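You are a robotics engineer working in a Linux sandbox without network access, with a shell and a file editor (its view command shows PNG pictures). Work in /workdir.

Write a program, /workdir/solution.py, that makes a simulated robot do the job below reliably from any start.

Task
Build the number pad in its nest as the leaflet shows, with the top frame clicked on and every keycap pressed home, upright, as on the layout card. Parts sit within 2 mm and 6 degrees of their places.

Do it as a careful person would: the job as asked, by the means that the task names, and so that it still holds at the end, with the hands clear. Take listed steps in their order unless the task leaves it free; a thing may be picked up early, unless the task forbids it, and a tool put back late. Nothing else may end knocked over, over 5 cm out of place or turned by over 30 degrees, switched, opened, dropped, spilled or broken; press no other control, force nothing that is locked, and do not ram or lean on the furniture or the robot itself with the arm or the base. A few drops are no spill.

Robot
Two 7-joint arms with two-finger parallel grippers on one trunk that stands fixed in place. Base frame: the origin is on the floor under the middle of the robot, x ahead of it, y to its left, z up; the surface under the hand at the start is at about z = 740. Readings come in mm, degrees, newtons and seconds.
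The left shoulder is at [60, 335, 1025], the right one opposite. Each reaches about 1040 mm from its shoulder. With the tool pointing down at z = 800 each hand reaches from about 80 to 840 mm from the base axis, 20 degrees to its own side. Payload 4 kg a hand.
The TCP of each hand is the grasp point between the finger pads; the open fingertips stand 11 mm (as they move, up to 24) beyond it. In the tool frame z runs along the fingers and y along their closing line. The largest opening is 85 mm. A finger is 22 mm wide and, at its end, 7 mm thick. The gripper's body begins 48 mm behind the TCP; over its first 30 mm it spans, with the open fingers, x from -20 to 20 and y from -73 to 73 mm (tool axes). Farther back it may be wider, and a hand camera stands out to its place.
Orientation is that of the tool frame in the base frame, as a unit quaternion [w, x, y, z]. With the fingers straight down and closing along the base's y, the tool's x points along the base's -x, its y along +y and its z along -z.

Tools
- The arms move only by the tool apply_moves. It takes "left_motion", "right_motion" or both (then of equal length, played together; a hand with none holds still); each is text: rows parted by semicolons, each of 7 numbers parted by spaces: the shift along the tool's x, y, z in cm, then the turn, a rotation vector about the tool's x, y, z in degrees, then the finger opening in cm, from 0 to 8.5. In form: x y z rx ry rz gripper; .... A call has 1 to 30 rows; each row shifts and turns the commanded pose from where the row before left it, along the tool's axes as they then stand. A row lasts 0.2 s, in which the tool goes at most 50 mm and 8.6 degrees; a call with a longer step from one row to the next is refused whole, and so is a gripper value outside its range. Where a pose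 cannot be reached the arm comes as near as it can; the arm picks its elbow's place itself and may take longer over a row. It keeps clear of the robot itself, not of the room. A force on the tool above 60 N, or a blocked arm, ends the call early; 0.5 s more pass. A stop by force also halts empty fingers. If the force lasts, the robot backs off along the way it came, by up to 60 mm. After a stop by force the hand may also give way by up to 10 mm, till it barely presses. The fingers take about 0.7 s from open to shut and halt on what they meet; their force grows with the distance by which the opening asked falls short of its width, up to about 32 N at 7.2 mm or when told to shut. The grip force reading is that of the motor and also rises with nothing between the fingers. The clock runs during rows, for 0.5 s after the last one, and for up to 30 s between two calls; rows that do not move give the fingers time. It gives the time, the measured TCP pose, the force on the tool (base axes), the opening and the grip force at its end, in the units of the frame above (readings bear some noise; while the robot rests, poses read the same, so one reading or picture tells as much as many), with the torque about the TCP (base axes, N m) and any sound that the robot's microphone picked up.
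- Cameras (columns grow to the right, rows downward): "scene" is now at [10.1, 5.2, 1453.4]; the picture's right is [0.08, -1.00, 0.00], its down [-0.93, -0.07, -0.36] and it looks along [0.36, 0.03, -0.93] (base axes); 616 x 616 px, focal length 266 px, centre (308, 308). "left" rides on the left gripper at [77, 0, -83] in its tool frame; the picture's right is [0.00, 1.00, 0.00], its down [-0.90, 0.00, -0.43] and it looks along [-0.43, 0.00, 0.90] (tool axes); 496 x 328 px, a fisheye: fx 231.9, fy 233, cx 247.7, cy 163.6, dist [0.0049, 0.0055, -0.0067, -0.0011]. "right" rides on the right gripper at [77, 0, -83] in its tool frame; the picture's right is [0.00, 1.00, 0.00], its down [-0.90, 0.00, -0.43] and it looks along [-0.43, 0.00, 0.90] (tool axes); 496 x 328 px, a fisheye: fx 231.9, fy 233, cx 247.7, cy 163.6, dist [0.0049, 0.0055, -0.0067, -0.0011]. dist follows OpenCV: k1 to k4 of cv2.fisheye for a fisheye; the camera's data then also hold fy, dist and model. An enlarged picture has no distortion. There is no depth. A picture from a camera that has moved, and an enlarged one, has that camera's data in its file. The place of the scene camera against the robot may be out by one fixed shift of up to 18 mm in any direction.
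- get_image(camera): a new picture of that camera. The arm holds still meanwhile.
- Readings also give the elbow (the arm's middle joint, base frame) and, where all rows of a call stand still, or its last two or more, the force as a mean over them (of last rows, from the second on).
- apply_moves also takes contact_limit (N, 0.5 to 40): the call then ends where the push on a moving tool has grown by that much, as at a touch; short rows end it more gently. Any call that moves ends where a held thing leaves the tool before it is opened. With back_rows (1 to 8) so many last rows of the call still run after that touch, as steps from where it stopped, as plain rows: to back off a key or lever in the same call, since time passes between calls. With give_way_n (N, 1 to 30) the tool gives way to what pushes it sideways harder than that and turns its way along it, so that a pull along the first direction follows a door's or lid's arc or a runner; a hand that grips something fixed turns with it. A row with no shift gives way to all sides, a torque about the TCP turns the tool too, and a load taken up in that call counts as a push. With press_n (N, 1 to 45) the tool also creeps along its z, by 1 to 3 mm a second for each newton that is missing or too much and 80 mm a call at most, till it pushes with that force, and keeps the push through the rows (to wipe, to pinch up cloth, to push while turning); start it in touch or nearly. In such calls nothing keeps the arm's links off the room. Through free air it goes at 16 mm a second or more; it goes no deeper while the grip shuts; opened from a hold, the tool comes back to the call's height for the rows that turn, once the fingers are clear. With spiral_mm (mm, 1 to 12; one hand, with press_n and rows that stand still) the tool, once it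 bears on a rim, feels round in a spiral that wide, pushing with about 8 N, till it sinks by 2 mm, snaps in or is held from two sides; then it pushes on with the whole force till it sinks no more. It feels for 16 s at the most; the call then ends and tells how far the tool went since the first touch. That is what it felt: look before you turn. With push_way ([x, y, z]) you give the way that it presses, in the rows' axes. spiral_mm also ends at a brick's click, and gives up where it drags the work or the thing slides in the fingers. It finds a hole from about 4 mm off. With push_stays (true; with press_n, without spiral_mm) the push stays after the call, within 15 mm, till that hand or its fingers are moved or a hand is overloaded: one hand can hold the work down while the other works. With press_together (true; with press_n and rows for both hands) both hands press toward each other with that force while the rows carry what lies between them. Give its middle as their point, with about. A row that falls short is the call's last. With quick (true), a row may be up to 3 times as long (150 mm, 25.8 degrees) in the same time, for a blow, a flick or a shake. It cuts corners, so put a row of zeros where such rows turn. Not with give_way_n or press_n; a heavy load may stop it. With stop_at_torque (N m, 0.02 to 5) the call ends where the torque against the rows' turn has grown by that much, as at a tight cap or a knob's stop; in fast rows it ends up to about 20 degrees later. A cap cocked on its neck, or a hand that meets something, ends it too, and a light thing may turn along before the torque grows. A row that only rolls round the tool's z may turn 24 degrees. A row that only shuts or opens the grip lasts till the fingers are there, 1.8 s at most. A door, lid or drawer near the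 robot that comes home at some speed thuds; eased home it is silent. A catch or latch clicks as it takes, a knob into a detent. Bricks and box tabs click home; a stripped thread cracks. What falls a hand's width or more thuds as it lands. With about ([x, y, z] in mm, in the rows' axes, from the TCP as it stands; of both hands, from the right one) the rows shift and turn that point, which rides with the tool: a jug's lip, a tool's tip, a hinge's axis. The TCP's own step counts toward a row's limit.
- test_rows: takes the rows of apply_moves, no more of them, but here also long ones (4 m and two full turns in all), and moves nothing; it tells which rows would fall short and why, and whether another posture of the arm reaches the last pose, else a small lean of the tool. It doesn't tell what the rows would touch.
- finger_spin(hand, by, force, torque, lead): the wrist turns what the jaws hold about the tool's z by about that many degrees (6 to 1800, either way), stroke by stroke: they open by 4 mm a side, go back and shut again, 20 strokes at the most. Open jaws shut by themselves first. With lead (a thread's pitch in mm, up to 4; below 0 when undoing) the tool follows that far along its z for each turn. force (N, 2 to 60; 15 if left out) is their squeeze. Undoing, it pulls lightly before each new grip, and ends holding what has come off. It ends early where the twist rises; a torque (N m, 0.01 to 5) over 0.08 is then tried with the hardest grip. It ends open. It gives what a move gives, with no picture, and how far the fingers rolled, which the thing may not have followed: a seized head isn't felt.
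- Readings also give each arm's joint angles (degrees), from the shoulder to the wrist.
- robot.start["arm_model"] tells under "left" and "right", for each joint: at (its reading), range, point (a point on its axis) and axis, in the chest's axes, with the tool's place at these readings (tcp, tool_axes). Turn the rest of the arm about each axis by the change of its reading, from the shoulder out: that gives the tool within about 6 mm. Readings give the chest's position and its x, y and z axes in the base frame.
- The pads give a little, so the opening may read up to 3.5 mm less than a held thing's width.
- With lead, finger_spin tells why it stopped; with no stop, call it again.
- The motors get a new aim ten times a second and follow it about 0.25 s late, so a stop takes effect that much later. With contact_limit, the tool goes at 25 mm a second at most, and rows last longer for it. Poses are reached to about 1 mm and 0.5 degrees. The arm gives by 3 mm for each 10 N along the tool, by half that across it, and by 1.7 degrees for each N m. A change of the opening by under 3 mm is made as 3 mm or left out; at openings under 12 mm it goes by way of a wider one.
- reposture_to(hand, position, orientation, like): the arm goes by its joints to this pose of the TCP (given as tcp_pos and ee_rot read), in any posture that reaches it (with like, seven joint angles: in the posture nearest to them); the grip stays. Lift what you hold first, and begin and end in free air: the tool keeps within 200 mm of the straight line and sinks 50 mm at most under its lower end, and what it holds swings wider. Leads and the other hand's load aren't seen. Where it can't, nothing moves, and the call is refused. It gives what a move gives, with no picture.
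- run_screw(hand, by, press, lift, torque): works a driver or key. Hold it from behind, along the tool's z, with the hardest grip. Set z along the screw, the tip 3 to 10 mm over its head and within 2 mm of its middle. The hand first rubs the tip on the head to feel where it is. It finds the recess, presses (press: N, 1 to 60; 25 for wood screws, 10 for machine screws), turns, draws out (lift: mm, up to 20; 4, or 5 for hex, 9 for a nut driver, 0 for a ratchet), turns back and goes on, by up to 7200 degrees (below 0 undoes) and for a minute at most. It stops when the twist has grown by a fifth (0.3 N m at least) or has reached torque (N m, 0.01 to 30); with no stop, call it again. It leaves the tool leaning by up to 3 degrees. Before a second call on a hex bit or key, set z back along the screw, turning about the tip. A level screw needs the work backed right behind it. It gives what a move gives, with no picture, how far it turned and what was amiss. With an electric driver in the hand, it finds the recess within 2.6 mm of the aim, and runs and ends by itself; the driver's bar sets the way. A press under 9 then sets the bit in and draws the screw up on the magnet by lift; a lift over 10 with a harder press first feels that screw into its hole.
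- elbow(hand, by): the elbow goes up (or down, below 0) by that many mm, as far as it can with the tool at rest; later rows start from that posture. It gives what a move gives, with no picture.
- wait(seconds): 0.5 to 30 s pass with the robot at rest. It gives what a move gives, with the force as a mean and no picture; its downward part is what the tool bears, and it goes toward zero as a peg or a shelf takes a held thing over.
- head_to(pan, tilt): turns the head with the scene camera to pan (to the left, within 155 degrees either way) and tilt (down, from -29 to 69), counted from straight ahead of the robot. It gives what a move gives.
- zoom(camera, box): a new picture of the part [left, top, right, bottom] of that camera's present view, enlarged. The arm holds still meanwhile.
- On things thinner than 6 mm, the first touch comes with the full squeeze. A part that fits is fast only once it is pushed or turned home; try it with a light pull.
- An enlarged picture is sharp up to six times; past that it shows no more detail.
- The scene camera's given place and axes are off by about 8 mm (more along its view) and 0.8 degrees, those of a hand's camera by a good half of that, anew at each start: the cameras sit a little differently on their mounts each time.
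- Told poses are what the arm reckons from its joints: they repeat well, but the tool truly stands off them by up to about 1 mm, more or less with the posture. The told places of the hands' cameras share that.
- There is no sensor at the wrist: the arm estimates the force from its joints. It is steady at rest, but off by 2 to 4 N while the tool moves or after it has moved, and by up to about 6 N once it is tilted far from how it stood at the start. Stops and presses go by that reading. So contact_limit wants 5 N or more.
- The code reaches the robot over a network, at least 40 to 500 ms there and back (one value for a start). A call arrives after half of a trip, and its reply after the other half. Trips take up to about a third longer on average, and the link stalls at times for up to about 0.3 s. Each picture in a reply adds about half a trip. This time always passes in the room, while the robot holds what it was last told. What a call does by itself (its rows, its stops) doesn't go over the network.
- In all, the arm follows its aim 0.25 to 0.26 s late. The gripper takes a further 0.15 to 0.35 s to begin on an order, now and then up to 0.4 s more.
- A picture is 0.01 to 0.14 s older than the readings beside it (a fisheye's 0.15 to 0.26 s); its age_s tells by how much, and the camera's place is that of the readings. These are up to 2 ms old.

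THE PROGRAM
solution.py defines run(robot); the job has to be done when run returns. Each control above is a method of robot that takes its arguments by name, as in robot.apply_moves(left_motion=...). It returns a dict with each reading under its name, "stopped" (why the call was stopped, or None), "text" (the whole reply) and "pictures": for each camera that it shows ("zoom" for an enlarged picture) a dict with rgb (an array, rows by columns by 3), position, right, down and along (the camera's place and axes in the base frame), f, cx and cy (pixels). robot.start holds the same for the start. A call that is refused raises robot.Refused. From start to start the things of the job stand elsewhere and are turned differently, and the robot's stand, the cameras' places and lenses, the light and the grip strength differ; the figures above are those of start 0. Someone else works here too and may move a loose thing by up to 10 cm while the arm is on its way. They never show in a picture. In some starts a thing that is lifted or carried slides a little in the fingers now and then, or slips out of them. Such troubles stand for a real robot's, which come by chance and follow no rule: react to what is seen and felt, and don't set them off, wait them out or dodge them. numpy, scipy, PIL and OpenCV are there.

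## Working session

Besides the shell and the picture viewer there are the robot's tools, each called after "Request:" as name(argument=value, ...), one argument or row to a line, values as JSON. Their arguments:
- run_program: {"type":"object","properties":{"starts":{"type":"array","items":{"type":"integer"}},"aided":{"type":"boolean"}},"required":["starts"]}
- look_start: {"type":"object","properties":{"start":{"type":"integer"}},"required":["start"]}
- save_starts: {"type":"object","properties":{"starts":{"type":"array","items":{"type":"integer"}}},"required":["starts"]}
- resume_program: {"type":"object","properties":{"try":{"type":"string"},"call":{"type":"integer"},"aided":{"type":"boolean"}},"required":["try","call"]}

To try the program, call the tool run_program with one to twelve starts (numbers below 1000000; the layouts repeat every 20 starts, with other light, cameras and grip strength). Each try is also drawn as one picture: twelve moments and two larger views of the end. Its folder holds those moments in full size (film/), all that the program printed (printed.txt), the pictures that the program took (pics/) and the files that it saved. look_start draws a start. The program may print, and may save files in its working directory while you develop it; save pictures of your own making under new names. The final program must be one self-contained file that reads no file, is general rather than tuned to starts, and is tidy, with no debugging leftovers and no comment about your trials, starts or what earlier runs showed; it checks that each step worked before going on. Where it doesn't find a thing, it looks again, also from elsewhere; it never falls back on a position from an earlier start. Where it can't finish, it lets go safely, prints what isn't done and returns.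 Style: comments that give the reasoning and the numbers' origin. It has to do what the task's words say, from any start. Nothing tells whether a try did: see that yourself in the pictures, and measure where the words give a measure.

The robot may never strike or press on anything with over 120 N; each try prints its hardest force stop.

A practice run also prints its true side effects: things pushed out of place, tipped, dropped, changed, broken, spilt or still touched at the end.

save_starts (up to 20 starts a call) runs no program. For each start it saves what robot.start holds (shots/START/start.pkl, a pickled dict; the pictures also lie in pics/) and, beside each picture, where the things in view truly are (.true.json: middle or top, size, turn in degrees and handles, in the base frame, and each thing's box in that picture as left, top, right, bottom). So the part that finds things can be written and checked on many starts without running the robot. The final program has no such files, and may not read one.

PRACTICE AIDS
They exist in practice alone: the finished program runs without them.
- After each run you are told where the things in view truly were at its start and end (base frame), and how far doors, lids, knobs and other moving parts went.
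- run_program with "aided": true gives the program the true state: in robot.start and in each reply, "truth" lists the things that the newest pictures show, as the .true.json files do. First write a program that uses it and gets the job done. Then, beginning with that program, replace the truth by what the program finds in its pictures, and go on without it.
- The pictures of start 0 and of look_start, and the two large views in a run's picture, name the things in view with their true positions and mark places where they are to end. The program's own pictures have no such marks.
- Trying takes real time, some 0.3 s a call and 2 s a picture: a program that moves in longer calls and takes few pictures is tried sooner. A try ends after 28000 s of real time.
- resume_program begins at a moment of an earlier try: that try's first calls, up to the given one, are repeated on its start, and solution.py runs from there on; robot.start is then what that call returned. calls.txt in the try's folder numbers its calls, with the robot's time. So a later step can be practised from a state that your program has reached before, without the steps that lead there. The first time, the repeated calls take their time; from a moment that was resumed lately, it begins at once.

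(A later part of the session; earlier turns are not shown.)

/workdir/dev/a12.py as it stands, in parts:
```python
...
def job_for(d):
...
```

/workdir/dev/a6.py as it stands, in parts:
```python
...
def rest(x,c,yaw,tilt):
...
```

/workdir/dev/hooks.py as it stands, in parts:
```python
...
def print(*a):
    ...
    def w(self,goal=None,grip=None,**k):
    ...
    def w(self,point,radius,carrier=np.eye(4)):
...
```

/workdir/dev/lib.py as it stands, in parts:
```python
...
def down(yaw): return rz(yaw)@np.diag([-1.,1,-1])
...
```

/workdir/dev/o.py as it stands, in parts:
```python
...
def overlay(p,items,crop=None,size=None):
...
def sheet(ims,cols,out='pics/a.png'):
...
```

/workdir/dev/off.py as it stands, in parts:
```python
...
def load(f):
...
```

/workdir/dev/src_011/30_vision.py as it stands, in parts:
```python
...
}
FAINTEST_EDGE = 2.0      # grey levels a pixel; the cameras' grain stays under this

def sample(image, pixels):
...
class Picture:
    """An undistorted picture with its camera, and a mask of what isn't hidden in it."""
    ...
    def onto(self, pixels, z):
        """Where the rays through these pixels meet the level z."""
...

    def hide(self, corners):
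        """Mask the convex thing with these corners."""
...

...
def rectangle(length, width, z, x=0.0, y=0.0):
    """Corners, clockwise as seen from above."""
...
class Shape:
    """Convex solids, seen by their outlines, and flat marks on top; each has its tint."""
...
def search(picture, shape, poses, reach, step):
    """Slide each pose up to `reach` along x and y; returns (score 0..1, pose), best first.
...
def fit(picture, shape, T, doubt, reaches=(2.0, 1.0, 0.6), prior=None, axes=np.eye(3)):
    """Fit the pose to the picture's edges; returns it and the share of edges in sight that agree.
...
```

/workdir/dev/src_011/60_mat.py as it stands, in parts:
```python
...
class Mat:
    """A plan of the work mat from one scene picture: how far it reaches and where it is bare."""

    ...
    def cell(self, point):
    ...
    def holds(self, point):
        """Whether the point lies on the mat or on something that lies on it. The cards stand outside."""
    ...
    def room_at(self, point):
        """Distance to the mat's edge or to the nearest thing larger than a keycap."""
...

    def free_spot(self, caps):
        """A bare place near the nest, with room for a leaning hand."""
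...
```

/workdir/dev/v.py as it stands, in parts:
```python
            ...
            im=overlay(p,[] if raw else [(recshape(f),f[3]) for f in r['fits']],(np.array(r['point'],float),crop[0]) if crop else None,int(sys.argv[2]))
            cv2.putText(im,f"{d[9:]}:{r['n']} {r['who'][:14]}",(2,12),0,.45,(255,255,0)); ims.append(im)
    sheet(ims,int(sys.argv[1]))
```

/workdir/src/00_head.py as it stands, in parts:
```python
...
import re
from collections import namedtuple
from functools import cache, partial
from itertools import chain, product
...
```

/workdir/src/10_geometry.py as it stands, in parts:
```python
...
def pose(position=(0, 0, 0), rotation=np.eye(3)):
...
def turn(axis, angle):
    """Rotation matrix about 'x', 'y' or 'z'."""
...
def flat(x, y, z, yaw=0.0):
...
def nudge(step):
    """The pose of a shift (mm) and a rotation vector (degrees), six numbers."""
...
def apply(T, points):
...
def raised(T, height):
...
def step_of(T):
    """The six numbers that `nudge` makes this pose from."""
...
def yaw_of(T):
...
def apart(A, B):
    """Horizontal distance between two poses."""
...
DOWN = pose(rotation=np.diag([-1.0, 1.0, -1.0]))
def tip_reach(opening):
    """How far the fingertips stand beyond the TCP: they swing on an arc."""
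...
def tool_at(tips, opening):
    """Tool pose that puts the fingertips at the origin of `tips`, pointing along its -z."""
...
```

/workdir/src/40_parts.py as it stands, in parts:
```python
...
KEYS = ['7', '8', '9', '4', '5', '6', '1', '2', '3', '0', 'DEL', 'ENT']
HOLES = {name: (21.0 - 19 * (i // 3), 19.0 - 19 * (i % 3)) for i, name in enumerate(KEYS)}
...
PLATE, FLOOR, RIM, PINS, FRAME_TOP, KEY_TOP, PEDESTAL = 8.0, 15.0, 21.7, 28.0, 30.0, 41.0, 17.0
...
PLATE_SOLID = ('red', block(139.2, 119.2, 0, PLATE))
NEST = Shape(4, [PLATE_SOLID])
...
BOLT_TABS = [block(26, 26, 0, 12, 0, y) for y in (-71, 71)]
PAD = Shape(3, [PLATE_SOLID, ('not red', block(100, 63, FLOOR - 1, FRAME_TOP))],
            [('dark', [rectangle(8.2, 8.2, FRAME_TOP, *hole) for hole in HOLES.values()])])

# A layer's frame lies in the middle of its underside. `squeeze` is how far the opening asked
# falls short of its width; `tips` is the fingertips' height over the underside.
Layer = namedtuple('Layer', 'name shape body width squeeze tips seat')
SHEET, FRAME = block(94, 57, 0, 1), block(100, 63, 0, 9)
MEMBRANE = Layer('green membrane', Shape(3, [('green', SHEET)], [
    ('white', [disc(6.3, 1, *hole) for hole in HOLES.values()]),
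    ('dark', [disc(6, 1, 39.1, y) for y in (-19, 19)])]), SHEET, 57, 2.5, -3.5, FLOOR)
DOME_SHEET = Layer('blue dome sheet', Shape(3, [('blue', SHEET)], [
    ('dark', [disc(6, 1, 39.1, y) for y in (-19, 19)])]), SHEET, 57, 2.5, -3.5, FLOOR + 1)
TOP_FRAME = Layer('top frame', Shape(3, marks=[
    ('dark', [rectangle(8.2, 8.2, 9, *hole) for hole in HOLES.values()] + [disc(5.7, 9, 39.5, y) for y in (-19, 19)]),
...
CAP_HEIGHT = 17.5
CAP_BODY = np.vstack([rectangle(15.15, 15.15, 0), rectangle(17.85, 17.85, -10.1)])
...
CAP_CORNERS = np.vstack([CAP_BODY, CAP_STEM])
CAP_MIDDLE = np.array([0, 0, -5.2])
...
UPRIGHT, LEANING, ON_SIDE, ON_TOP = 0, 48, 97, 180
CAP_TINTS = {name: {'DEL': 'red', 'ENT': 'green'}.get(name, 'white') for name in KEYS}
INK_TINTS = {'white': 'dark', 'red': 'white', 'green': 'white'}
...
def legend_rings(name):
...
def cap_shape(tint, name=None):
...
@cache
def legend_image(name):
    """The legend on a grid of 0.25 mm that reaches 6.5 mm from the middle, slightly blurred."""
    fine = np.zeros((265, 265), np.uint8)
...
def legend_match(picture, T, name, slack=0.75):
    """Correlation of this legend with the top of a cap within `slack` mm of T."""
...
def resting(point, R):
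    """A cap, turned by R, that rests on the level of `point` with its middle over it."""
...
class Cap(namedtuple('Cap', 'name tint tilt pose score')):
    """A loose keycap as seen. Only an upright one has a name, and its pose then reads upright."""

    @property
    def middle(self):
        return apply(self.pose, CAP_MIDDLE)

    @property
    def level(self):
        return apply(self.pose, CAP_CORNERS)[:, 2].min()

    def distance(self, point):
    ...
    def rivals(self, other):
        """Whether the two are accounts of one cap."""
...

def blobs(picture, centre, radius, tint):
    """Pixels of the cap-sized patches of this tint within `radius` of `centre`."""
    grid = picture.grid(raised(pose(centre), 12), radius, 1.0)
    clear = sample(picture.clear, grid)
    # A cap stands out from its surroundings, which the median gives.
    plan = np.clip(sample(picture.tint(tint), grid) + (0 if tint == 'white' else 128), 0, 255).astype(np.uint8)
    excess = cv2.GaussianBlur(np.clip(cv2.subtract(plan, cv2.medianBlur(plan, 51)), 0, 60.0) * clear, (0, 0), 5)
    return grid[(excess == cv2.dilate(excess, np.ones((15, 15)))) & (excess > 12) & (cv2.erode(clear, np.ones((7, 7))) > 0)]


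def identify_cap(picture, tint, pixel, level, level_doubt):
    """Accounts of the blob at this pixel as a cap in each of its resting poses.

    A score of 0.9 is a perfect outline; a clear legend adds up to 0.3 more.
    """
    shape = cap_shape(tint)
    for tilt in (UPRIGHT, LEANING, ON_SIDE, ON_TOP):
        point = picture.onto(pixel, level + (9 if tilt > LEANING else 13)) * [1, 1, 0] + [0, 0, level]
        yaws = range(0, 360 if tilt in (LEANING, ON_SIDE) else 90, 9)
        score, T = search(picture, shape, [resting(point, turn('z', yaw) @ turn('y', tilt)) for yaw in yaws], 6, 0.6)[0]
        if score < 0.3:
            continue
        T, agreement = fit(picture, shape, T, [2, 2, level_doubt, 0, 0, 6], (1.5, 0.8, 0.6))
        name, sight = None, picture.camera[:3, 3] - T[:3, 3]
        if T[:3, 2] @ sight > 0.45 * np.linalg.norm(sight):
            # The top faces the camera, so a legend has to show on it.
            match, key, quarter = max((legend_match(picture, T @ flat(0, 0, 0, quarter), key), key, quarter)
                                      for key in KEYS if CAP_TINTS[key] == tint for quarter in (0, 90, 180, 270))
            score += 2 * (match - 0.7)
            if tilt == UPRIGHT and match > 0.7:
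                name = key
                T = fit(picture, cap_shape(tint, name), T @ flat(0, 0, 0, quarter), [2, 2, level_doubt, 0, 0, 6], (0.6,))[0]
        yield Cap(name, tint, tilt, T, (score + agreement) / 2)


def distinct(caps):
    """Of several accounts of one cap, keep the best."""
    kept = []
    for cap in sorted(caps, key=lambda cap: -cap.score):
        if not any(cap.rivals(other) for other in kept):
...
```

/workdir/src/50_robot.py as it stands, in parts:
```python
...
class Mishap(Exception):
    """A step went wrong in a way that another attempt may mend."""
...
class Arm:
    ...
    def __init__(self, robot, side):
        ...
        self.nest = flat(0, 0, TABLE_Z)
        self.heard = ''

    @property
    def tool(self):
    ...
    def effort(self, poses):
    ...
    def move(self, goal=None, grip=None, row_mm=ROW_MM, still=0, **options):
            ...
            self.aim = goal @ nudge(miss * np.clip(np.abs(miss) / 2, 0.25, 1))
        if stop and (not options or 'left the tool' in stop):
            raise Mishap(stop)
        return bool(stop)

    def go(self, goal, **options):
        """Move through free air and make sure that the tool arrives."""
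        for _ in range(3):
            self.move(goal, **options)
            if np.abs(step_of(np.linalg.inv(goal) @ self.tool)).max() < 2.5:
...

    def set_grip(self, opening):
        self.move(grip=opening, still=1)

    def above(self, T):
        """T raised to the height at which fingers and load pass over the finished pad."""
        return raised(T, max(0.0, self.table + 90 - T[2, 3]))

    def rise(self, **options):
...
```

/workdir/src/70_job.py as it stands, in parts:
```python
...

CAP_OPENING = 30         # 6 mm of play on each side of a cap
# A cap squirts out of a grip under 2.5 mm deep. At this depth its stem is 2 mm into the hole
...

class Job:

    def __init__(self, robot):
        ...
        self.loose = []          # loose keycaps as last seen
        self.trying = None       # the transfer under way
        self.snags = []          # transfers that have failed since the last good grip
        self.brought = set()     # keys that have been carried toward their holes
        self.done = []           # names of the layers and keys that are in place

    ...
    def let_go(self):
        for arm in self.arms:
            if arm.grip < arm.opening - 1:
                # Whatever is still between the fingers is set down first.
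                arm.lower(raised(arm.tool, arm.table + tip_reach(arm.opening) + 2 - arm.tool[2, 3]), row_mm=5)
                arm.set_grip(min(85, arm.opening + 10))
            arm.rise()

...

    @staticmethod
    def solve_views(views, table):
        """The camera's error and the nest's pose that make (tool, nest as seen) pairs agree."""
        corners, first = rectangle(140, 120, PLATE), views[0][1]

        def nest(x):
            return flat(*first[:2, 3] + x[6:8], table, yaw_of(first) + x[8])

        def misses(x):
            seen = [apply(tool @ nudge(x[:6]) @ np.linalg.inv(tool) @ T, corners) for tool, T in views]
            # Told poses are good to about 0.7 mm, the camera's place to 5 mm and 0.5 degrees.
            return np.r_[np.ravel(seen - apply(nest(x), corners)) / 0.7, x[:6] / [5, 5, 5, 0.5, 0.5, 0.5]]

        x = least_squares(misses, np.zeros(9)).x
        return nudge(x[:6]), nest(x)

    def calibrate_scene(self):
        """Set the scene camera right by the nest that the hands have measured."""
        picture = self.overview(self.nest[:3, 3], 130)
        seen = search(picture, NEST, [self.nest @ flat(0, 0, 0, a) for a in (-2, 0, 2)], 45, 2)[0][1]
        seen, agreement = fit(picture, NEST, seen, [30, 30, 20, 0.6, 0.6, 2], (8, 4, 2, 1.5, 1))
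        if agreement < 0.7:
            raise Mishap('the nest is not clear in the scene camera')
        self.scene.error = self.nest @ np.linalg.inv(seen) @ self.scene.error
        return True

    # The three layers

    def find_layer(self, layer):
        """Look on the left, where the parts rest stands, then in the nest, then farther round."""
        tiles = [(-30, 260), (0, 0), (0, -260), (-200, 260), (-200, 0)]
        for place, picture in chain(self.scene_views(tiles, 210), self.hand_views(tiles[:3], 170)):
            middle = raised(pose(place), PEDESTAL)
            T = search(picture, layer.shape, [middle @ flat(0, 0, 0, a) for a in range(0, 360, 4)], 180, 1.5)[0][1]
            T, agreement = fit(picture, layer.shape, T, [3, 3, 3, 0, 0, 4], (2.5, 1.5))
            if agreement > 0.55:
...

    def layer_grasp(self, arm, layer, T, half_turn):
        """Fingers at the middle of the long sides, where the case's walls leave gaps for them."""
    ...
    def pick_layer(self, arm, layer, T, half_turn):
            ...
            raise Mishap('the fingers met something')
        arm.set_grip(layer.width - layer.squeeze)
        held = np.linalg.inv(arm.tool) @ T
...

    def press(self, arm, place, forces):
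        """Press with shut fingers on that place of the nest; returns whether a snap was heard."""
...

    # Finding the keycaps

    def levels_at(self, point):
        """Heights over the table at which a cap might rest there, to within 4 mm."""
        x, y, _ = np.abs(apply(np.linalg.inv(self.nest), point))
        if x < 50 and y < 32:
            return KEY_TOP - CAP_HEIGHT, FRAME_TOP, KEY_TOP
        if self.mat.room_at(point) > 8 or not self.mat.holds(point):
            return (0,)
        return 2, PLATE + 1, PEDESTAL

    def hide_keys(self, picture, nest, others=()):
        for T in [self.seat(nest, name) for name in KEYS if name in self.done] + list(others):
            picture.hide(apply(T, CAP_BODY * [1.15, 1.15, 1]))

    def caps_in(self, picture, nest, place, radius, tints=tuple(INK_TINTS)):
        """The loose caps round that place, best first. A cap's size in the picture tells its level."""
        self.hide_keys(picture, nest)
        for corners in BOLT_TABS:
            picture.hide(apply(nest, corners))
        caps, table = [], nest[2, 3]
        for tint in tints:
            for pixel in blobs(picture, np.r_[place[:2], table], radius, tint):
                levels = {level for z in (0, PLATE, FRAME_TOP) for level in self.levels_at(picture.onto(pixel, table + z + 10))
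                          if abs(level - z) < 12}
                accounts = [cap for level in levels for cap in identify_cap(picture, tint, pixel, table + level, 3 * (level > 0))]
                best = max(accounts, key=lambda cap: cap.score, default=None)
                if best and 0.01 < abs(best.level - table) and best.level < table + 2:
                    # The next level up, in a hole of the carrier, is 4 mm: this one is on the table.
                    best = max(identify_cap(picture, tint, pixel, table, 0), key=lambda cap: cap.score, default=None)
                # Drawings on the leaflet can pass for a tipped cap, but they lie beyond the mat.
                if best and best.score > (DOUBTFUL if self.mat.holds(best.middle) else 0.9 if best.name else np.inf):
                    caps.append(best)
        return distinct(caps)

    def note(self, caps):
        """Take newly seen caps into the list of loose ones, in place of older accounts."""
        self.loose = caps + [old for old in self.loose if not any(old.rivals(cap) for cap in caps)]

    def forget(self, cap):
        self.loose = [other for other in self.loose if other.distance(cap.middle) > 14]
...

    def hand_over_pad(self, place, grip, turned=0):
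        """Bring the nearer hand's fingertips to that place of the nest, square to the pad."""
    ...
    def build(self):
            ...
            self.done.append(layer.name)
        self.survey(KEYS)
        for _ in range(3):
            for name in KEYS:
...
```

```bash
cd /workdir; python3 - <<'E'
def sub(path, old, new):
    s=open(path).read(); assert s.count(old)==1,(path,old,s.count(old)); open(path,'w').write(s.replace(old,new))
def between(path,a,b,new):
    s=open(path).read(); i=s.index(a); j=s.index(b,i) if b else len(s); open(path,'w').write(s[:i]+new+s[j:])
sub('src/00_head.py',"from functools","from contextlib import contextmanager\nfrom functools")
p='src/30_vision.py'
sub(p,"FAINTEST_EDGE = 2.0 ","""# Steps alone would let white on the teal mat pass for red, so a part must also show its own
# colour. These tests are ratios, with room for the cameras' casts; the orange nest fails them all.
COLOURS = {
    'white': lambda r, g, b: np.maximum(r, np.maximum(g, b)) < 1.3 * np.minimum(r, np.minimum(g, b)),
    'red': lambda r, g, b: (r > 1.5 * b) & (r * b > 1.7 * g * g),
    'green': lambda r, g, b: g > 1.2 * np.maximum(r, b),
    'blue': lambda r, g, b: b > 1.04 * np.maximum(r, g),
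}
FAINTEST_EDGE = 2.0 """)
sub(p,"    def hide(self, corners):",'''    def shows(self, colour, pixels):
        """Which of these pixels have that colour."""
        return COLOURS[colour](*cv2.split(sample(cv2.GaussianBlur(self.rgb, (0, 0), 0.9), pixels)))

    def hide(self, corners):''')

p='src/40_parts.py'
between(p,"PAD = Shape(","\n# A layer's frame","")
sub(p,"'name shape body width squeeze tips seat'","'name colour shape body width squeeze tips seat'")
sub(p,"Layer('green membrane', Shape","Layer('green membrane', 'green', Shape")
sub(p,"Layer('blue dome sheet', Shape","Layer('blue dome sheet', 'blue', Shape")
sub(p,"Layer('top frame', Shape","Layer('top frame', None, Shape")
sub(p,"@cache\ndef legend_image",'''@cache
def pad_shape(seated):
    """The pad with these keys in. Their legends take over from the holes and edges that they hide."""
    marks = [('dark', [rectangle(8.2, 8.2, FRAME_TOP, *HOLES[name])]) for name in KEYS if name not in seated]
    marks += [(INK_TINTS[CAP_TINTS[name]], [ring + (*HOLES[name], KEY_TOP) for ring in legend_rings(name)])
              for name in seated]
    return Shape(3, [PLATE_SOLID], marks)


@cache
def legend_image''')
sub(p,'''    """A loose keycap as seen. Only an upright one has a name, and its pose then reads upright."""''',
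'''    """A loose keycap as seen. Only an upright one has a name, and its pose then reads upright.
    One that fits no resting pose, as when it leans on something, has no tilt and a rough place."""''')
between(p,"def blobs(","def identify_cap",'''def blobs(picture, centre, radius, tint):
    """(pixel, strength 0..1) of the cap-sized patches of this colour within `radius` of `centre`."""
    grid = picture.grid(raised(pose(centre), 12), radius, 1.0)
    # A cap stands out from its surroundings, which the median gives.
    plan = np.clip(sample(picture.tint(tint), grid) + (0 if tint == 'white' else 128), 0, 255).astype(np.uint8)
    excess = np.minimum(cv2.subtract(plan, cv2.medianBlur(plan, 51)) / 35, 1)
    excess *= sample(picture.clear, grid) * picture.shows(tint, grid)
    strength = cv2.GaussianBlur(excess, (0, 0), 5)
    for i, j in np.argwhere((strength == cv2.dilate(strength, np.ones((15, 15)))) & (strength > 0.25)):
        patch = np.s_[max(i - 12, 0):i + 13, max(j - 12, 0):j + 13]
        yield np.tensordot(excess[patch], grid[patch]) / excess[patch].sum(), strength[i, j]


''')
between(p,"def identify_cap","def distinct",'''def identify_cap(picture, tint, pixel, level, level_doubt):
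    """The best account of the blob at this pixel as a cap at rest. Its size tells its level.

    A sharp outline scores 0.7 to 0.95, and a clear legend adds up to 0.3.
    """
    shape, doubt = cap_shape(tint), [2 + level_doubt, 2 + level_doubt, level_doubt, 0, 0, 6]
    best = Cap(None, tint, None, resting(picture.onto(pixel, level + 11) - [0, 0, 11], np.eye(3)), 0.0)
    for tilt in (UPRIGHT, LEANING, ON_SIDE, ON_TOP):
        height = 9 if tilt > LEANING else 12
        point = picture.onto(pixel, level + height) - [0, 0, height]
        yaws = range(0, 360 if tilt in (LEANING, ON_SIDE) else 90, 9)
        score, T = search(picture, shape, [resting(point, turn('z', yaw) @ turn('y', tilt)) for yaw in yaws], 6, 0.6)[0]
        if score < 0.3:
            continue
        T, agreement = fit(picture, shape, T, doubt, (1.5, 0.8, 0.6))
        name, sight = None, picture.camera[:3, 3] - T[:3, 3]
        if T[:3, 2] @ sight > 0.45 * np.linalg.norm(sight):
            # The top faces the camera, so a legend has to show on it.
            match, key, quarter = max((legend_match(picture, T @ flat(0, 0, 0, quarter), key), key, quarter)
                                      for key in KEYS if CAP_TINTS[key] == tint for quarter in (0, 90, 180, 270))
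            score += 2 * (match - 0.7)
            if tilt == UPRIGHT and match > 0.7:
                name, T = key, fit(picture, cap_shape(tint, key), T @ flat(0, 0, 0, quarter), doubt, (0.6,))[0]
        if (score + agreement) / 2 > best.score:
            best = Cap(name, tint, tilt, T, (score + agreement) / 2)
    return best


''')

p='src/50_robot.py'
sub(p,"        self.heard = ''\n","        self.holding = False\n        self.heard = ''\n")
sub(p,"    @property\n    def joints(self):",'''    @property
    def squeezes(self):
        """Whether the fingers, at rest and not shut, bear on something. Empty ones read no force."""
        return self.readings[self.side + '_finger_force'] > 1.5

    @property
    def joints(self):''')
sub(p,'''        if stop and (not options or 'left the tool' in stop):
            raise Mishap(stop)
''','''        if stop and 'left the tool' in stop:
            # This is also told of a thin sheet that is still held; the caller sees what is left.
            return self.move(goal, None, row_mm, still, **options)
        if stop and not options:
            raise Mishap(stop)
''')
sub(p,'''    def set_grip(self, opening):
        self.move(grip=opening, still=1)
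''','''    def set_grip(self, opening, holding=False):
        self.holding = holding
        self.move(grip=opening, still=1)
''')
sub(p,"self.table + 90 - T[2, 3]","self.table + 86 - T[2, 3]")

p='src/60_mat.py'
between(p,'    """A plan of the work mat',"        hue = ",'''    """A plan of the work mat from one scene picture: how far it reaches, where it is bare,
    and what has changed since the `first` plan."""

    HALF, STEP = 600, 4.0

    def __init__(self, picture, nest, first=None):
        self.centre, self.first = nest[:3, 3], first or self
        grid = picture.grid(pose(self.centre), self.HALF, self.STEP)
        self.rgb = sample(cv2.GaussianBlur(picture.rgb, (0, 0), 1.2), grid)
        self.changes = (np.abs(np.log((self.rgb + 25) / (self.first.rgb + 25))).max(2) > 0.15).astype(np.uint8)
        colour = np.log(self.rgb + 5)
''')
sub(p,"    def free_spot(self, caps):",'''    def changed_at(self, point):
        """Whether anything has changed within 20 mm, by which a raised thing shifts in the plan."""
        i, j = self.cell(point)
        return self.changes[max(i - 5, 0):i + 6, max(j - 5, 0):j + 6].sum() > 5

    def newcomers(self):
        """Offsets from the nest of cap-sized changes beyond the mat, nearest first."""
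        _, _, stats, middles = cv2.connectedComponentsWithStats(self.changes * (1 - self.area))
        offsets = [self.STEP * middle[::-1] - self.HALF for (_, _, width, height, area), middle in zip(stats, middles)
                   if area > 8 and max(width, height) < 14]
        return sorted(offsets, key=np.linalg.norm)

    def free_spot(self, caps):''')

p='src/70_job.py'
between(p,"CAP_OPENING = 30","class Job:",'''# A cap squirts out of a grip under 2.5 mm deep. At this depth its stem is 2.5 mm into the hole
# when the fingertips reach the seated caps.
CAP_GRIP_DEPTH = 4.0
DOUBTFUL, CLEAR = 0.5, 0.68      # scores above which a cap's pose is likely, and sure
# Widths between the pads: an upright cap near its top, any cap across its skirt, its stem,
# and the most for a cap that lies anyhow.
NEAR_TOP, SKIRT, STEM, ANYHOW = 16.2, 17.9, 7.9, 24.0

# A way to take a keycap: the fingertips' frame, the width between them, and by how many degrees
# to turn it up before it is set down at the free spot. With None for that, it goes to its hole.
Grasp = namedtuple('Grasp', 'tips width turn_up')
# A planned grasp: the arm, the tool's pose at the grip, the width, and the cap's pose when let go.
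Transfer = namedtuple('Transfer', 'arm grasp width release')


''')
sub(p,"        self.trying = None       # the transfer under way\n","")
sub(p,"        self.brought = set()     # keys that have been carried toward their holes\n","        self.brought = None      # the key that was last carried toward its hole\n")
sub(p,'''            if arm.grip < arm.opening - 1:
                # Whatever is still between the fingers is set down first.
                arm.lower(raised(arm.tool, arm.table + tip_reach(arm.opening) + 2 - arm.tool[2, 3]), row_mm=5)
                arm.set_grip(min(85, arm.opening + 10))
''','''            if arm.holding:
                # Whatever may still be between the fingers is set down first.
                arm.lower(raised(arm.tool, arm.table + tip_reach(arm.opening) + 2 - arm.tool[2, 3]))
                arm.set_grip(arm.opening + 10)
''')
between(p,"    def find_layer","    def layer_grasp",'''    @staticmethod
    def fit_layer(picture, layer, *how):
        """As `fit`. The two sheets have one outline, so the colour of the face has to agree too."""
        T, agreement = fit(picture, layer.shape, *how)
        face = picture.grid(T, 25, 2)
        face = picture.shows(layer.colour, face)[sample(picture.clear, face) > 0] if layer.colour else [1]
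        return T, agreement * (np.sum(face) > 0.3 * len(face))

    def find_layer(self, layer):
        """Look on the left, where the parts rest stands, then in the nest, then farther round."""
        tiles = [(-30, 260), (0, 0), (0, -260), (-200, 260), (-200, 0)]
        for place, picture in chain(self.scene_views(tiles, 210), self.hand_views(tiles[:3], 170)):
            middle = raised(pose(place), PEDESTAL)
            found = search(picture, layer.shape, [middle @ flat(0, 0, 0, a) for a in range(0, 360, 4)], 180, 1.5)
            # The other sheet may match better, so the best few different places are tried.
            for k, (_, T) in enumerate(found[:12]):
                if all(apart(T, other) > 20 for _, other in found[:k]):
                    T, agreement = self.fit_layer(picture, layer, T, [3, 3, 3, 0, 0, 4], (2.5, 1.5))
                    if agreement > 0.55:
                        return T
        raise Mishap('not found')

    def view_layer(self, arm, layer, T):
        """The layer's pose near T, by the hand camera."""
        picture = arm.look(T[:3, 3], 75)
        T = search(picture, layer.shape, [T @ flat(0, 0, 0, a) for a in range(-12, 13, 3)], 22, 1)[0][1]
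        # Its far end stands high if it has caught on the pins.
        fits = [self.fit_layer(picture, layer, T @ nudge([0, 0, lift, 0, -1.2 * lift, 0]), [3, 3, 3, 3, 5, 3], (4, 2, 1, 0.6))
                for lift in (0, 6)]
        T, agreement = max(fits, key=lambda result: result[1])
        if agreement < 0.55:
            raise Mishap('not where it was')
        return T

''')
between(p,"        arm.set_grip(layer.width - layer.squeeze)","    def press(",'''        arm.set_grip(layer.width - layer.squeeze, holding=True)
        return np.linalg.inv(arm.tool) @ T

    def place_layer(self, arm, layer, held):
        """A sheet's edge can sink into the pads, so only the camera tells whether it is held."""
        # It is carried low, just over the pins and the other parts, so that a slip does little.
        hover = raised(arm.nest, PINS + 10) @ np.linalg.inv(held)
        arm.go(raised(arm.aim, max(0, hover[2, 3] - arm.aim[2, 3])), row_mm=15)
        for _ in range(3):
            arm.go(hover, still=2)
            picture = arm.look(arm.nest[:3, 3] + [0, 0, PINS], 85)
            expected = arm.tool @ held
            guesses = [expected @ nudge([0, 0, 0, 0, pitch, 0]) for pitch in (0, -5, 5)]
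            T, agreement = self.fit_layer(picture, layer, search(picture, layer.shape, guesses, 10, 0.8)[0][1],
                                          [4, 3, 3, 2, 6, 3], (3, 1.5, 0.8, 0.6), expected, arm.tool[:3, :3])
            if agreement < 0.5:
                print('the %s: not seen in the fingers' % layer.name)
                break
            held = np.linalg.inv(arm.tool) @ T
            picture.hide(apply(T, layer.body * [1.04, 1.06, 1]))
            nest = self.refit_nest(arm, picture, NEST)
            arm.go(raised(nest, PINS + 2) @ np.linalg.inv(held), still=1)
            # Down till the fingertips are all but on the floor, or the frame on the walls.
            goal = raised(nest, layer.seat + 1) @ np.linalg.inv(held)
            goal = raised(goal, max(0, nest[2, 3] + FLOOR + 0.5 + tip_reach(layer.width) - goal[2, 3]))
            if arm.lower(goal, row_mm=2) < 2.5:
                break
        arm.set_grip(layer.width + 9)
        arm.rise()

    @staticmethod
    def refit_nest(arm, picture, shape):
        """The nest as reckoned in this posture, which may differ from others by a millimetre."""
        nest, agreement = fit(picture, shape, arm.nest, [1.0, 1.0, 0.3, 0.15, 0.15, 0.4], (1.8, 0.9, 0.5))
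        return nest if agreement > 0.4 else arm.nest

''')
between(p,"    # Finding the keycaps","    def hand_over_pad",'''    # Finding the keycaps

    def seated(self):
        return tuple(name for name in KEYS if name in self.done)

    def on_pad(self, point):
        return (np.abs(apply(np.linalg.inv(self.nest), point))[:2] < [53, 34]).all()

    def cap_at(self, picture, table, tint, pixel):
        """What the blob at this pixel is as a cap, judged by what it would lie on."""
        if self.on_pad(picture.onto(pixel, table + FRAME_TOP + 10)):
            cap = identify_cap(picture, tint, pixel, table + FRAME_TOP, 6)
        elif self.mat.room_at(picture.onto(pixel, table + 10)) > 8:
            cap = identify_cap(picture, tint, pixel, table, 0)
            return cap if cap.score > DOUBTFUL else cap._replace(name=None, tilt=None)
        else:
            cap = identify_cap(picture, tint, pixel, table + 6, 6)
            # The lowest level but the table, in a hole of the carrier, is 4 mm up.
            if cap.level < table + 2:
                cap = identify_cap(picture, tint, pixel, table, 0)
        return cap if cap.score > CLEAR else cap._replace(name=None, tilt=None)

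    def caps_in(self, picture, nest, place, radius, tints=tuple(INK_TINTS)):
        """The loose caps round that place, best first."""
        for corners in BOLT_TABS + [apply(self.seat(np.eye(4), name), CAP_BODY * [1.15, 1.15, 1]) for name in self.seated()]:
            picture.hide(apply(nest, corners))
        caps, table = [], nest[2, 3]
        for tint in tints:
            for pixel, strength in blobs(picture, np.r_[place[:2], table], radius, tint):
                # The cards beyond the mat show drawings of caps, and the nest has glints; those never change.
                point = picture.onto(pixel, table + 10)
                on_mat, changed = self.mat.holds(point), self.mat.changed_at(point)
                if on_mat or changed:
                    cap = self.cap_at(picture, table, tint, pixel)
                    if cap.tilt is not None or on_mat and strength > 0.45 and (changed or self.mat.room_at(point) > 8):
                        caps.append(cap)
        return distinct(caps)

    def note(self, caps):
        """Take newly seen caps into the list of loose ones, in place of older accounts."""
        self.loose = caps + [old for old in self.loose if not any(old.rivals(cap) for cap in caps)]

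    def forget(self, cap):
        self.loose = [other for other in self.loose if other.distance(cap.middle) > 14]

    def candidate(self, name):
        """The cap to move next for that key: one in the way on the pad, its own, or else a
        tipped one of its colour, which shows no name."""
        def failures(cap):
            return sum(cap.distance(snag.grasp[:3, 3]) < 20 for snag in self.snags)

        caps = [cap for cap in self.loose if cap.name or failures(cap) < 6]
        choice = ([cap for cap in caps if self.on_pad(cap.middle)] or [cap for cap in caps if cap.name == name]
                  or [cap for cap in caps if not cap.name and cap.tint == CAP_TINTS[name]])
        return max(choice, key=lambda cap: cap.score - 0.1 * failures(cap), default=None)

    def survey(self):
        """Look for the caps that aren't in yet: on the mat tile by tile, beyond it where something
        has changed, and then with the hands, which see behind things."""
        wanted = [name for name in KEYS if name not in self.done]
        self.mat = Mat(self.overview(self.nest[:3, 3], Mat.HALF), self.nest, self.mat and self.mat.first)
        tiles = [(x, y) for y in (110, -130, -370) for x in (-110, 110)]
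        stages = [(self.scene_views(tiles, 130), 170), (self.scene_views([(-110, 350), (110, 350)], 130), 170),
                  (self.scene_views(self.mat.newcomers()[:5], 130), 40),
                  (self.hand_views([(0, 0)], 90, (0, 90, 180)), 90), (self.hand_views(tiles, 150), 150)]
        self.loose = []
        for views, radius in stages:
            for place, picture in views:
                self.loose = distinct(self.loose + self.caps_in(picture, self.nest, place, radius))
                if set(wanted) <= {cap.name for cap in self.loose}:
                    return
            # Enough of each colour, and the next one among them?
            if Counter(cap.tint for cap in self.loose) >= Counter(CAP_TINTS[name] for name in wanted) and self.candidate(wanted[0]):
                return

    def view_cap(self, arm, cap):
        """The cap at that place as the hand camera shows it."""
        self.forget(cap)
        seen = self.caps_in(arm.look(cap.middle, 52), arm.nest, cap.middle, 48, (cap.tint,))
        seen = [other for other in seen if other.distance(cap.middle) < 28]
        if not seen:
            raise Mishap('not where it was')
        self.note(seen)
        return min(seen, key=lambda other: other.distance(cap.middle))

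    # Moving the keycaps

    def grasps(self, cap):
        """Lists of ways to take this cap, the better lists first."""
        yaw = np.degrees(np.arctan2(-cap.pose[0, 1], cap.pose[1, 1]))
        quarters = (0, 90, 180, 270)

        def grasps(height, yaws, width, turn_up=0, leans=(0,)):
            return [Grasp(flat(*cap.middle[:2], cap.level + height, yaw + a) @ nudge([0, 0, 0, 0, lean, 0]), width, turn_up)
                    for a, lean in product(yaws, leans)]

        # When all else fails it is taken deep and carried to the free spot, to drop into some rest.
        anyhow = grasps(5, range(0, 360, 45), ANYHOW)
        if cap.tilt is None:
            return [anyhow]
        if cap.tilt == UPRIGHT:
            # The shallow grip for the hole needs a sure level, which only the table gives.
            # Beyond the upright hand's reach the hand leans, and brings the cap nearer first.
            sure = cap.name and cap.level < self.nest[2, 3] + 2
            return [grasps(CAP_HEIGHT - CAP_GRIP_DEPTH, quarters, NEAR_TOP, None) if sure else [],
                    *(grasps(11.5, quarters, NEAR_TOP + 0.5, 0, {-lean, lean}) for lean in (0, 12, 24)), anyhow]
        # A tipped cap is taken across the axis it tips about, just above the carrier's height, and
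        # set down one resting pose further up. That leans the hand by 48 degrees, camera uppermost.
        if cap.tilt != ON_TOP:
            return [grasps(11.5, [180], SKIRT, LEANING if cap.tilt == LEANING else ON_SIDE - LEANING),
                    grasps(11.5, (0, 180), SKIRT, 0, (0, -15, 15)), anyhow]
        # From its top onto its side takes another 30 degrees at the grip, and so a free spot.
        at_spot = self.spot is not None and cap.distance(self.spot) < 15
        return [grasps(7.5, quarters, SKIRT, 78, [-30]) if at_spot else [], grasps(12, quarters, STEM), anyhow]

    def risk(self, cap, arm, grasp, width):
        """What speaks against this grasp, in rows: things close by, and its own earlier failure."""
        outer = self.clear_of(width) / 2 + 4
        pads = apply(grasp, [(x, y, tip_reach(width)) for x in (-8, 8) for y in (-outer, outer)])
        cost = sum(2 * max(0, 8 - self.mat.room_at(pad)) for pad in pads)
        others = [other.middle for other in self.loose if not other.rivals(cap)]
        others += [apply(self.seat(self.nest, name), CAP_MIDDLE) for name in self.seated()]
        for other in others:
            cost += sum(10 * max(0, 18 - np.linalg.norm((other - pad)[:2])) for pad in pads if pad[2] < other[2] + 8)
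        # The camera stands 77 mm out from the fingers. The cards rise at the mat's far edge.
        camera = apply(grasp, (95, 0, -83))
        if camera[0] > self.nest[0, 3] and not self.mat.holds(camera):
            cost += 400
        if camera[2] < self.nest[2, 3] + 80:
            cost += 3 * max(0, 30 - self.mat.room_at(camera))
        for snag in self.snags:
            if apart(snag.grasp, grasp) < 20:
                cost += 30 * (snag.arm is arm) + 100 * (abs(snag.grasp[:3, 1] @ grasp[:3, 1]) > 0.9)
        return cost

    @staticmethod
    def clear_of(width):
        """The opening that leaves some 6 mm of play on each side of a cap."""
        return max(30, width + 12)

    def free_spot(self, arm, cap):
        """A bare place to set this cap down. It stays the same as long as it is free."""
        others = [other for other in self.loose if not other.rivals(cap)]
        if self.spot is None or self.mat.room_at(self.spot) < 35 or any(other.distance(self.spot) < 45 for other in others):
            self.spot = self.mat.free_spot(others)
        return np.r_[self.spot[:2], arm.table]

    def releases(self, arm, cap, grasp):
        """Poses in which this arm might let the cap go at the free spot."""
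        spot = self.free_spot(arm, cap)
        # Turning up happens about the closing line, with the hand leaning back toward its shoulder.
        way = spot - arm.shoulder
        for aside in (0, -45, 45):
            yaw = np.degrees(np.arctan2(way[1], way[0])) + aside + (180 if grasp.turn_up else 0)
            yield resting(spot, turn('z', yaw) @ turn('y', grasp.turn_up) @ turn('z', -yaw_of(grasp.tips)) @ cap.pose[:3, :3])

    def plan(self, cap):
        """The cheapest way to move this cap on."""
        best, cheapest = None, np.inf
        for rank, grasps in enumerate(self.grasps(cap)):
            for arm, way in product(self.arms, grasps):
                grasp = tool_at(way.tips, way.width)
                cost = 250 * rank + self.risk(cap, arm, grasp, way.width)
                if cost >= cheapest or cost + arm.effort([arm.above(grasp), grasp]) >= cheapest:
                    continue
                for release in [None] if way.turn_up is None else self.releases(arm, cap, way):
                    end = (self.seat(arm.nest, cap.name) if release is None else release) @ np.linalg.inv(cap.pose) @ grasp
                    total = cost + arm.effort([arm.above(grasp), grasp, arm.above(grasp), arm.above(end), end])
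                    if total < cheapest:
                        best, cheapest = Transfer(arm, grasp, way.width, release), total
        if best is None:
            for arm in self.arms:
                arm.reset_posture()
            raise Mishap('out of reach')
        return best

    @contextmanager
    def trying(self, transfer):
        """After a mishap the transfer counts against itself, and no cap's place is trusted."""
        try:
            yield
        except Mishap:
            self.snags.append(transfer)
            self.loose = []
            raise

    def approach(self, cap):
        """Hover over the cap till the plan made from there holds; returns the cap and the plan."""
        transfer = self.plan(cap)
        for look in range(4):
            with self.trying(transfer):
                arm = self.use(transfer.arm)
                arm.travel(arm.above(transfer.grasp), grip=self.clear_of(transfer.width), still=2)
                cap = self.view_cap(arm, cap)
            if cap.score < CLEAR and look == 0:
                # Glare can wipe out a legend; from another side it shows.
                self.snags.append(transfer)
            transfer = self.plan(cap)
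            miss = np.abs(step_of(np.linalg.inv(arm.tool) @ arm.above(transfer.grasp)))
            if transfer.arm is arm and miss[:3].max() < 12 and miss[3:].max() < 20:
                break
        return cap, transfer

    def pick_cap(self, cap, transfer):
        """Returns the cap's pose in the tool's frame."""
        arm = self.use(transfer.arm)
        arm.travel(raised(transfer.grasp, 18), grip=self.clear_of(transfer.width))
        short = arm.lower(transfer.grasp, row_mm=4)
        # A cap that lies anyhow is taken as deep as the things round it allow.
        if short > (11 if transfer.width == ANYHOW else 2):
            raise Mishap('the fingers met something')
        if short > 2:
            arm.move(raised(arm.aim, 0.7))
        self.forget(cap)
        # Some 8 N, from 2 mm short of its width. Out of a hard grip the tapered cap shoots far if it slips.
        for opening in np.arange(transfer.width - 2, 4, -3.1):
            arm.set_grip(opening, holding=True)
            if arm.squeezes:
                break
        held = np.linalg.inv(arm.tool) @ cap.pose
        held[1, 3] -= apply(held, CAP_MIDDLE)[1]      # the fingers centre it
        self.check_held(arm)
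        arm.rise(row_mm=15)
        self.check_held(arm)
        return held

    @staticmethod
    def check_held(arm):
        if not arm.squeezes:
            arm.holding = False
            raise Mishap('the cap is not in the fingers')

    def set_down(self, arm, cap, release, held):
        goal = raised(release, 0.3) @ np.linalg.inv(held)
        arm.travel(raised(goal, 10))
        self.check_held(arm)
        arm.lower(goal, row_mm=2)
        arm.set_grip(self.clear_of(arm.opening))
        arm.rise(row_mm=15)
        expected = cap._replace(pose=release)
        arm.travel(arm.above(tool_at(flat(*expected.middle, yaw_of(arm.tool @ DOWN)), 16)), still=2)
        self.view_cap(arm, expected)

    # The keys

    @staticmethod
    def seat(nest, name):
        return nest @ pose((*HOLES[name], KEY_TOP))

    def fit_key(self, name):
        """One step toward getting this key in: put it in, or else turn or move a cap."""
        # A cap that slipped over its hole may well have dropped into it.
        brought, self.brought = self.brought, None
        if brought == name and self.in_holes([name]):
            return self.press_key(name)
        if not self.candidate(name):
            self.survey()
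        if not self.candidate(name):
            raise Mishap('not found')
        cap, transfer = self.approach(self.candidate(name))
        arm, release = transfer.arm, transfer.release
        if release is None and cap.name != name:
            return False
        with self.trying(transfer):
            held = self.pick_cap(cap, transfer)
            self.snags = []
            if release is None:
                self.brought = name
                held = self.insert(arm, name, held)
                self.brought = None
                if held is None:
                    if not self.in_holes([name]):
                        raise Mishap('not in its hole')
                    return self.press_key(name)
                # It is held too deep or askew: set it down for a new grip.
                release = resting(self.free_spot(arm, cap), self.nest[:3, :3])
            self.set_down(arm, cap, release, held)
        return False

    def insert(self, arm, name, held):
        """Start the stem in its hole and let go; the cap drops the rest of the way.

        If it doesn't enter, the fingers keep it, and its pose in them is returned.
        """
        shape = cap_shape(CAP_TINTS[name], name)
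        entry = FRAME_TOP + CAP_HEIGHT - KEY_TOP      # height over its seat at which the stem enters
        # The camera judges least well toward itself, so the later tries feel that way.
        for aside in (0, 0.9, -0.9):
            arm.travel(raised(self.seat(arm.nest, name), entry + 8) @ np.linalg.inv(held), still=2)
            self.check_held(arm)
            expected = arm.tool @ held
            picture = arm.look(expected[:3, 3] - [0, 0, 8], 52)
            # Between the pads it can slide, and swing about the closing line.
            guesses = [arm.tool @ nudge([0, 0, 0, 0, pitch, 0]) @ held for pitch in (0, -7, 7, -14, 14)]
            guesses = [pose(expected[:3, 3], guess[:3, :3]) for guess in guesses]
            T, agreement = fit(picture, shape, search(picture, shape, guesses, 6, 0.3)[0][1],
                               [3, 1, 1, 1.5, 6, 2], (1.0, 0.5, 0.4), expected, arm.tool[:3, :3])
            if agreement < 0.4:
                break
            held = np.linalg.inv(arm.tool) @ T
            picture.hide(apply(T, CAP_CORNERS * [1.1, 1.1, 1]))
            nest = self.refit_nest(arm, picture, pad_shape(self.seated()))
            seated = self.seat(nest, name) @ np.linalg.inv(held) @ pose((aside, 0, 0))
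            # The height over `seated` at which the fingertips are level with the neighbouring keys.
            level = nest[2, 3] + KEY_TOP - apply(seated, rectangle(20, 20, tip_reach(NEAR_TOP)))[:, 2].min()
            if level > entry - 1.3:
                break
            arm.go(raised(seated, entry + 2), still=1)
            # Down till the stem is well in or the fingertips rest on the keys; a stop above both is the rim.
            if arm.lower(raised(seated, 2), row_mm=1.2) + 2 < (entry + max(level, 3)) / 2:
                self.check_held(arm)
                arm.move(raised(arm.aim, 0.7))
                arm.set_grip(25)
                arm.move(raised(arm.aim, 14), row_mm=8)
                return None
        return held

''')
sub(p,"        self.survey(KEYS)\n","")
sub(p,"        for _ in range(3):\n            for name in KEYS:","        for _ in range(3):\n            for name in KEYS:")
sub('src/00_head.py',"import namedtuple","import Counter, namedtuple")
E
./build.sh dev; grep -n "CAP_OPENING\|PAD\b" src/*.py; cat > dev/o2.py <<'E'
# offline access to runs with the light recording (>=014) 
exec(open('dev/o.py').read())
def recs(d):
    R={}; F=sorted(glob.glob(f'runs/{d}/pics/*_zoom.png'),key=lambda f:int(f.split('/')[-1].split('_')[0]))
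    with open(f'runs/{d}/rec.pkl','rb') as f:
        while True:
            try: r=pickle.load(f)
            except Exception: break
            if 'fit' in r: R[r['n']]['fits'].append(r['fit']); R[r['n']]['clear']=r['clear']
            else: R[r['n']]=dict(r,fits=[],file=F[r['n']] if r['n']<len(F) else None)
    return [R[k] for k in sorted(R)]
def recpic(r,masked=True):
    p=Picture.__new__(Picture); p.rgb=np.array(Image.open(r['file']).convert('RGB')).astype(np.float32); p.camera,p.f,p.centre=r['camera'],r['f'],r['centre']; p.tints={}
    p.clear=np.unpackbits(r['clear'])[:p.rgb.shape[0]*p.rgb.shape[1]].reshape(p.rgb.shape[:2]) if masked and 'clear' in r else np.pad(np.ones(np.array(p.rgb.shape[:2])-8,np.uint8),4); return p
def recshape(f):
    s=Shape.__new__(Shape); s.spacing,s.solids,s.marks=f[:3]; return s
def show(cs,t): return '; '.join('%s %s %s %.2f %s'%(c.name,c.tint[0],c.tilt,c.score,np.r_[c.middle[:2],c.level-t].round(1)) for c in cs)
E
cat > dev/w.py <<'E'
# python3 dev/w.py cols size RUN n|who.. [-cRADIUS]: pictures with fitted overlays (light recording)
exec(open('dev/o2.py').read())
args=sys.argv[3:]; ims=[]; crop=[float(a[2:]) for a in args if a.startswith('-c')]
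for a in args:
    if a.startswith('-'): continue
    if '_start' in a: R=recs(a); d=a; continue
    for r in ([R[int(a)]] if a.isdigit() else [r for r in R if a in r['who']]):
        im=overlay(recpic(r),[(recshape(f),f[3]) for f in r['fits']],(np.array(r['point'],float),crop[0]) if crop else None,int(sys.argv[2]))
        cv2.putText(im,f"{d[9:]}:{r['n']} {r['who'][:14]}",(2,12),0,.45,(255,255,0)); ims.append(im)
sheet(ims,int(sys.argv[1]))
E
cat > dev/a15.py <<'E'
exec(open('dev/a12.py').read().split("if sys.argv")[0])
import collections
for d in sys.argv[1:]:
    j,R=job_for(d); r=[r for r in R if 'map_table' in r['who']][1]; j.mat=Mat(recpic(r),j.nest); t0=time.time(); n=0; sc=collections.defaultdict(list)
    for r in [r for r in R if 'survey' in r['who']][:6]+[r for r in R if 'view_cap' in r['who']][:30]:
        p=recpic(r); j.done=r['done']; hand=r['cam']!='scene'; N=r['nest'][r['cam']=='right'] if hand else j.nest
        if not hand: p.clear[4:-4,4:-4]=1
        cs=j.caps_in(p,N,r['point'],48 if hand else 170); n+=1
        for c in cs: sc[hand,c.tint[0],c.tilt].append(round(c.score,2))
        old=[apply(f[3],CAP_MIDDLE) for f in r['fits'] if f[5]>.75]
        miss=[o.round() for o in old if not any(c.distance(o)<6 for c in cs)]; new=[c for c in cs if not any(c.distance(o)<6 for o in old)]
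        if miss or new: print(' ',r['n'],r['cam'],'miss',miss,'new',show(new,N[2,3]))
    print(d,'%.2fs/pic'%((time.time()-t0)/n),{k:(len(v),float(min(v))) for k,v in sc.items()})
E
python3 dev/a15.py 011_start0 011_start3 011_start7
```

```text
1534 solution.py
  33 right miss [] new None w 180 0.55 [497.  113.5   0. ]
011_start0 0.39s/pic {(False, 'w', 0): (13, 1.159999966621399), (False, 'r', 0): (1, 1.159999966621399), (False, 'g', 0): (1, 1.0499999523162842), (True, 'w', 0): (15, 1.1200000047683716), (True, 'w', 180): (4, 0.550000011920929), (True, 'w', 97): (5, 0.7599999904632568), (True, 'w', 48): (8, 1.190000057220459)}Traceback (most recent call last):
  File "/workdir/dev/a15.py", line 12, in <module>
    if miss or new: print(' ',r['n'],r['cam'],'miss',miss,'new',show(new,N[2,3]))
                                                                ~~~~^^^^^^^^^^^^
  File "<string>", line 4, in show
  File "<string>", line 4, in <genexpr>
TypeError: %d format: a real number is required, not NoneType
```

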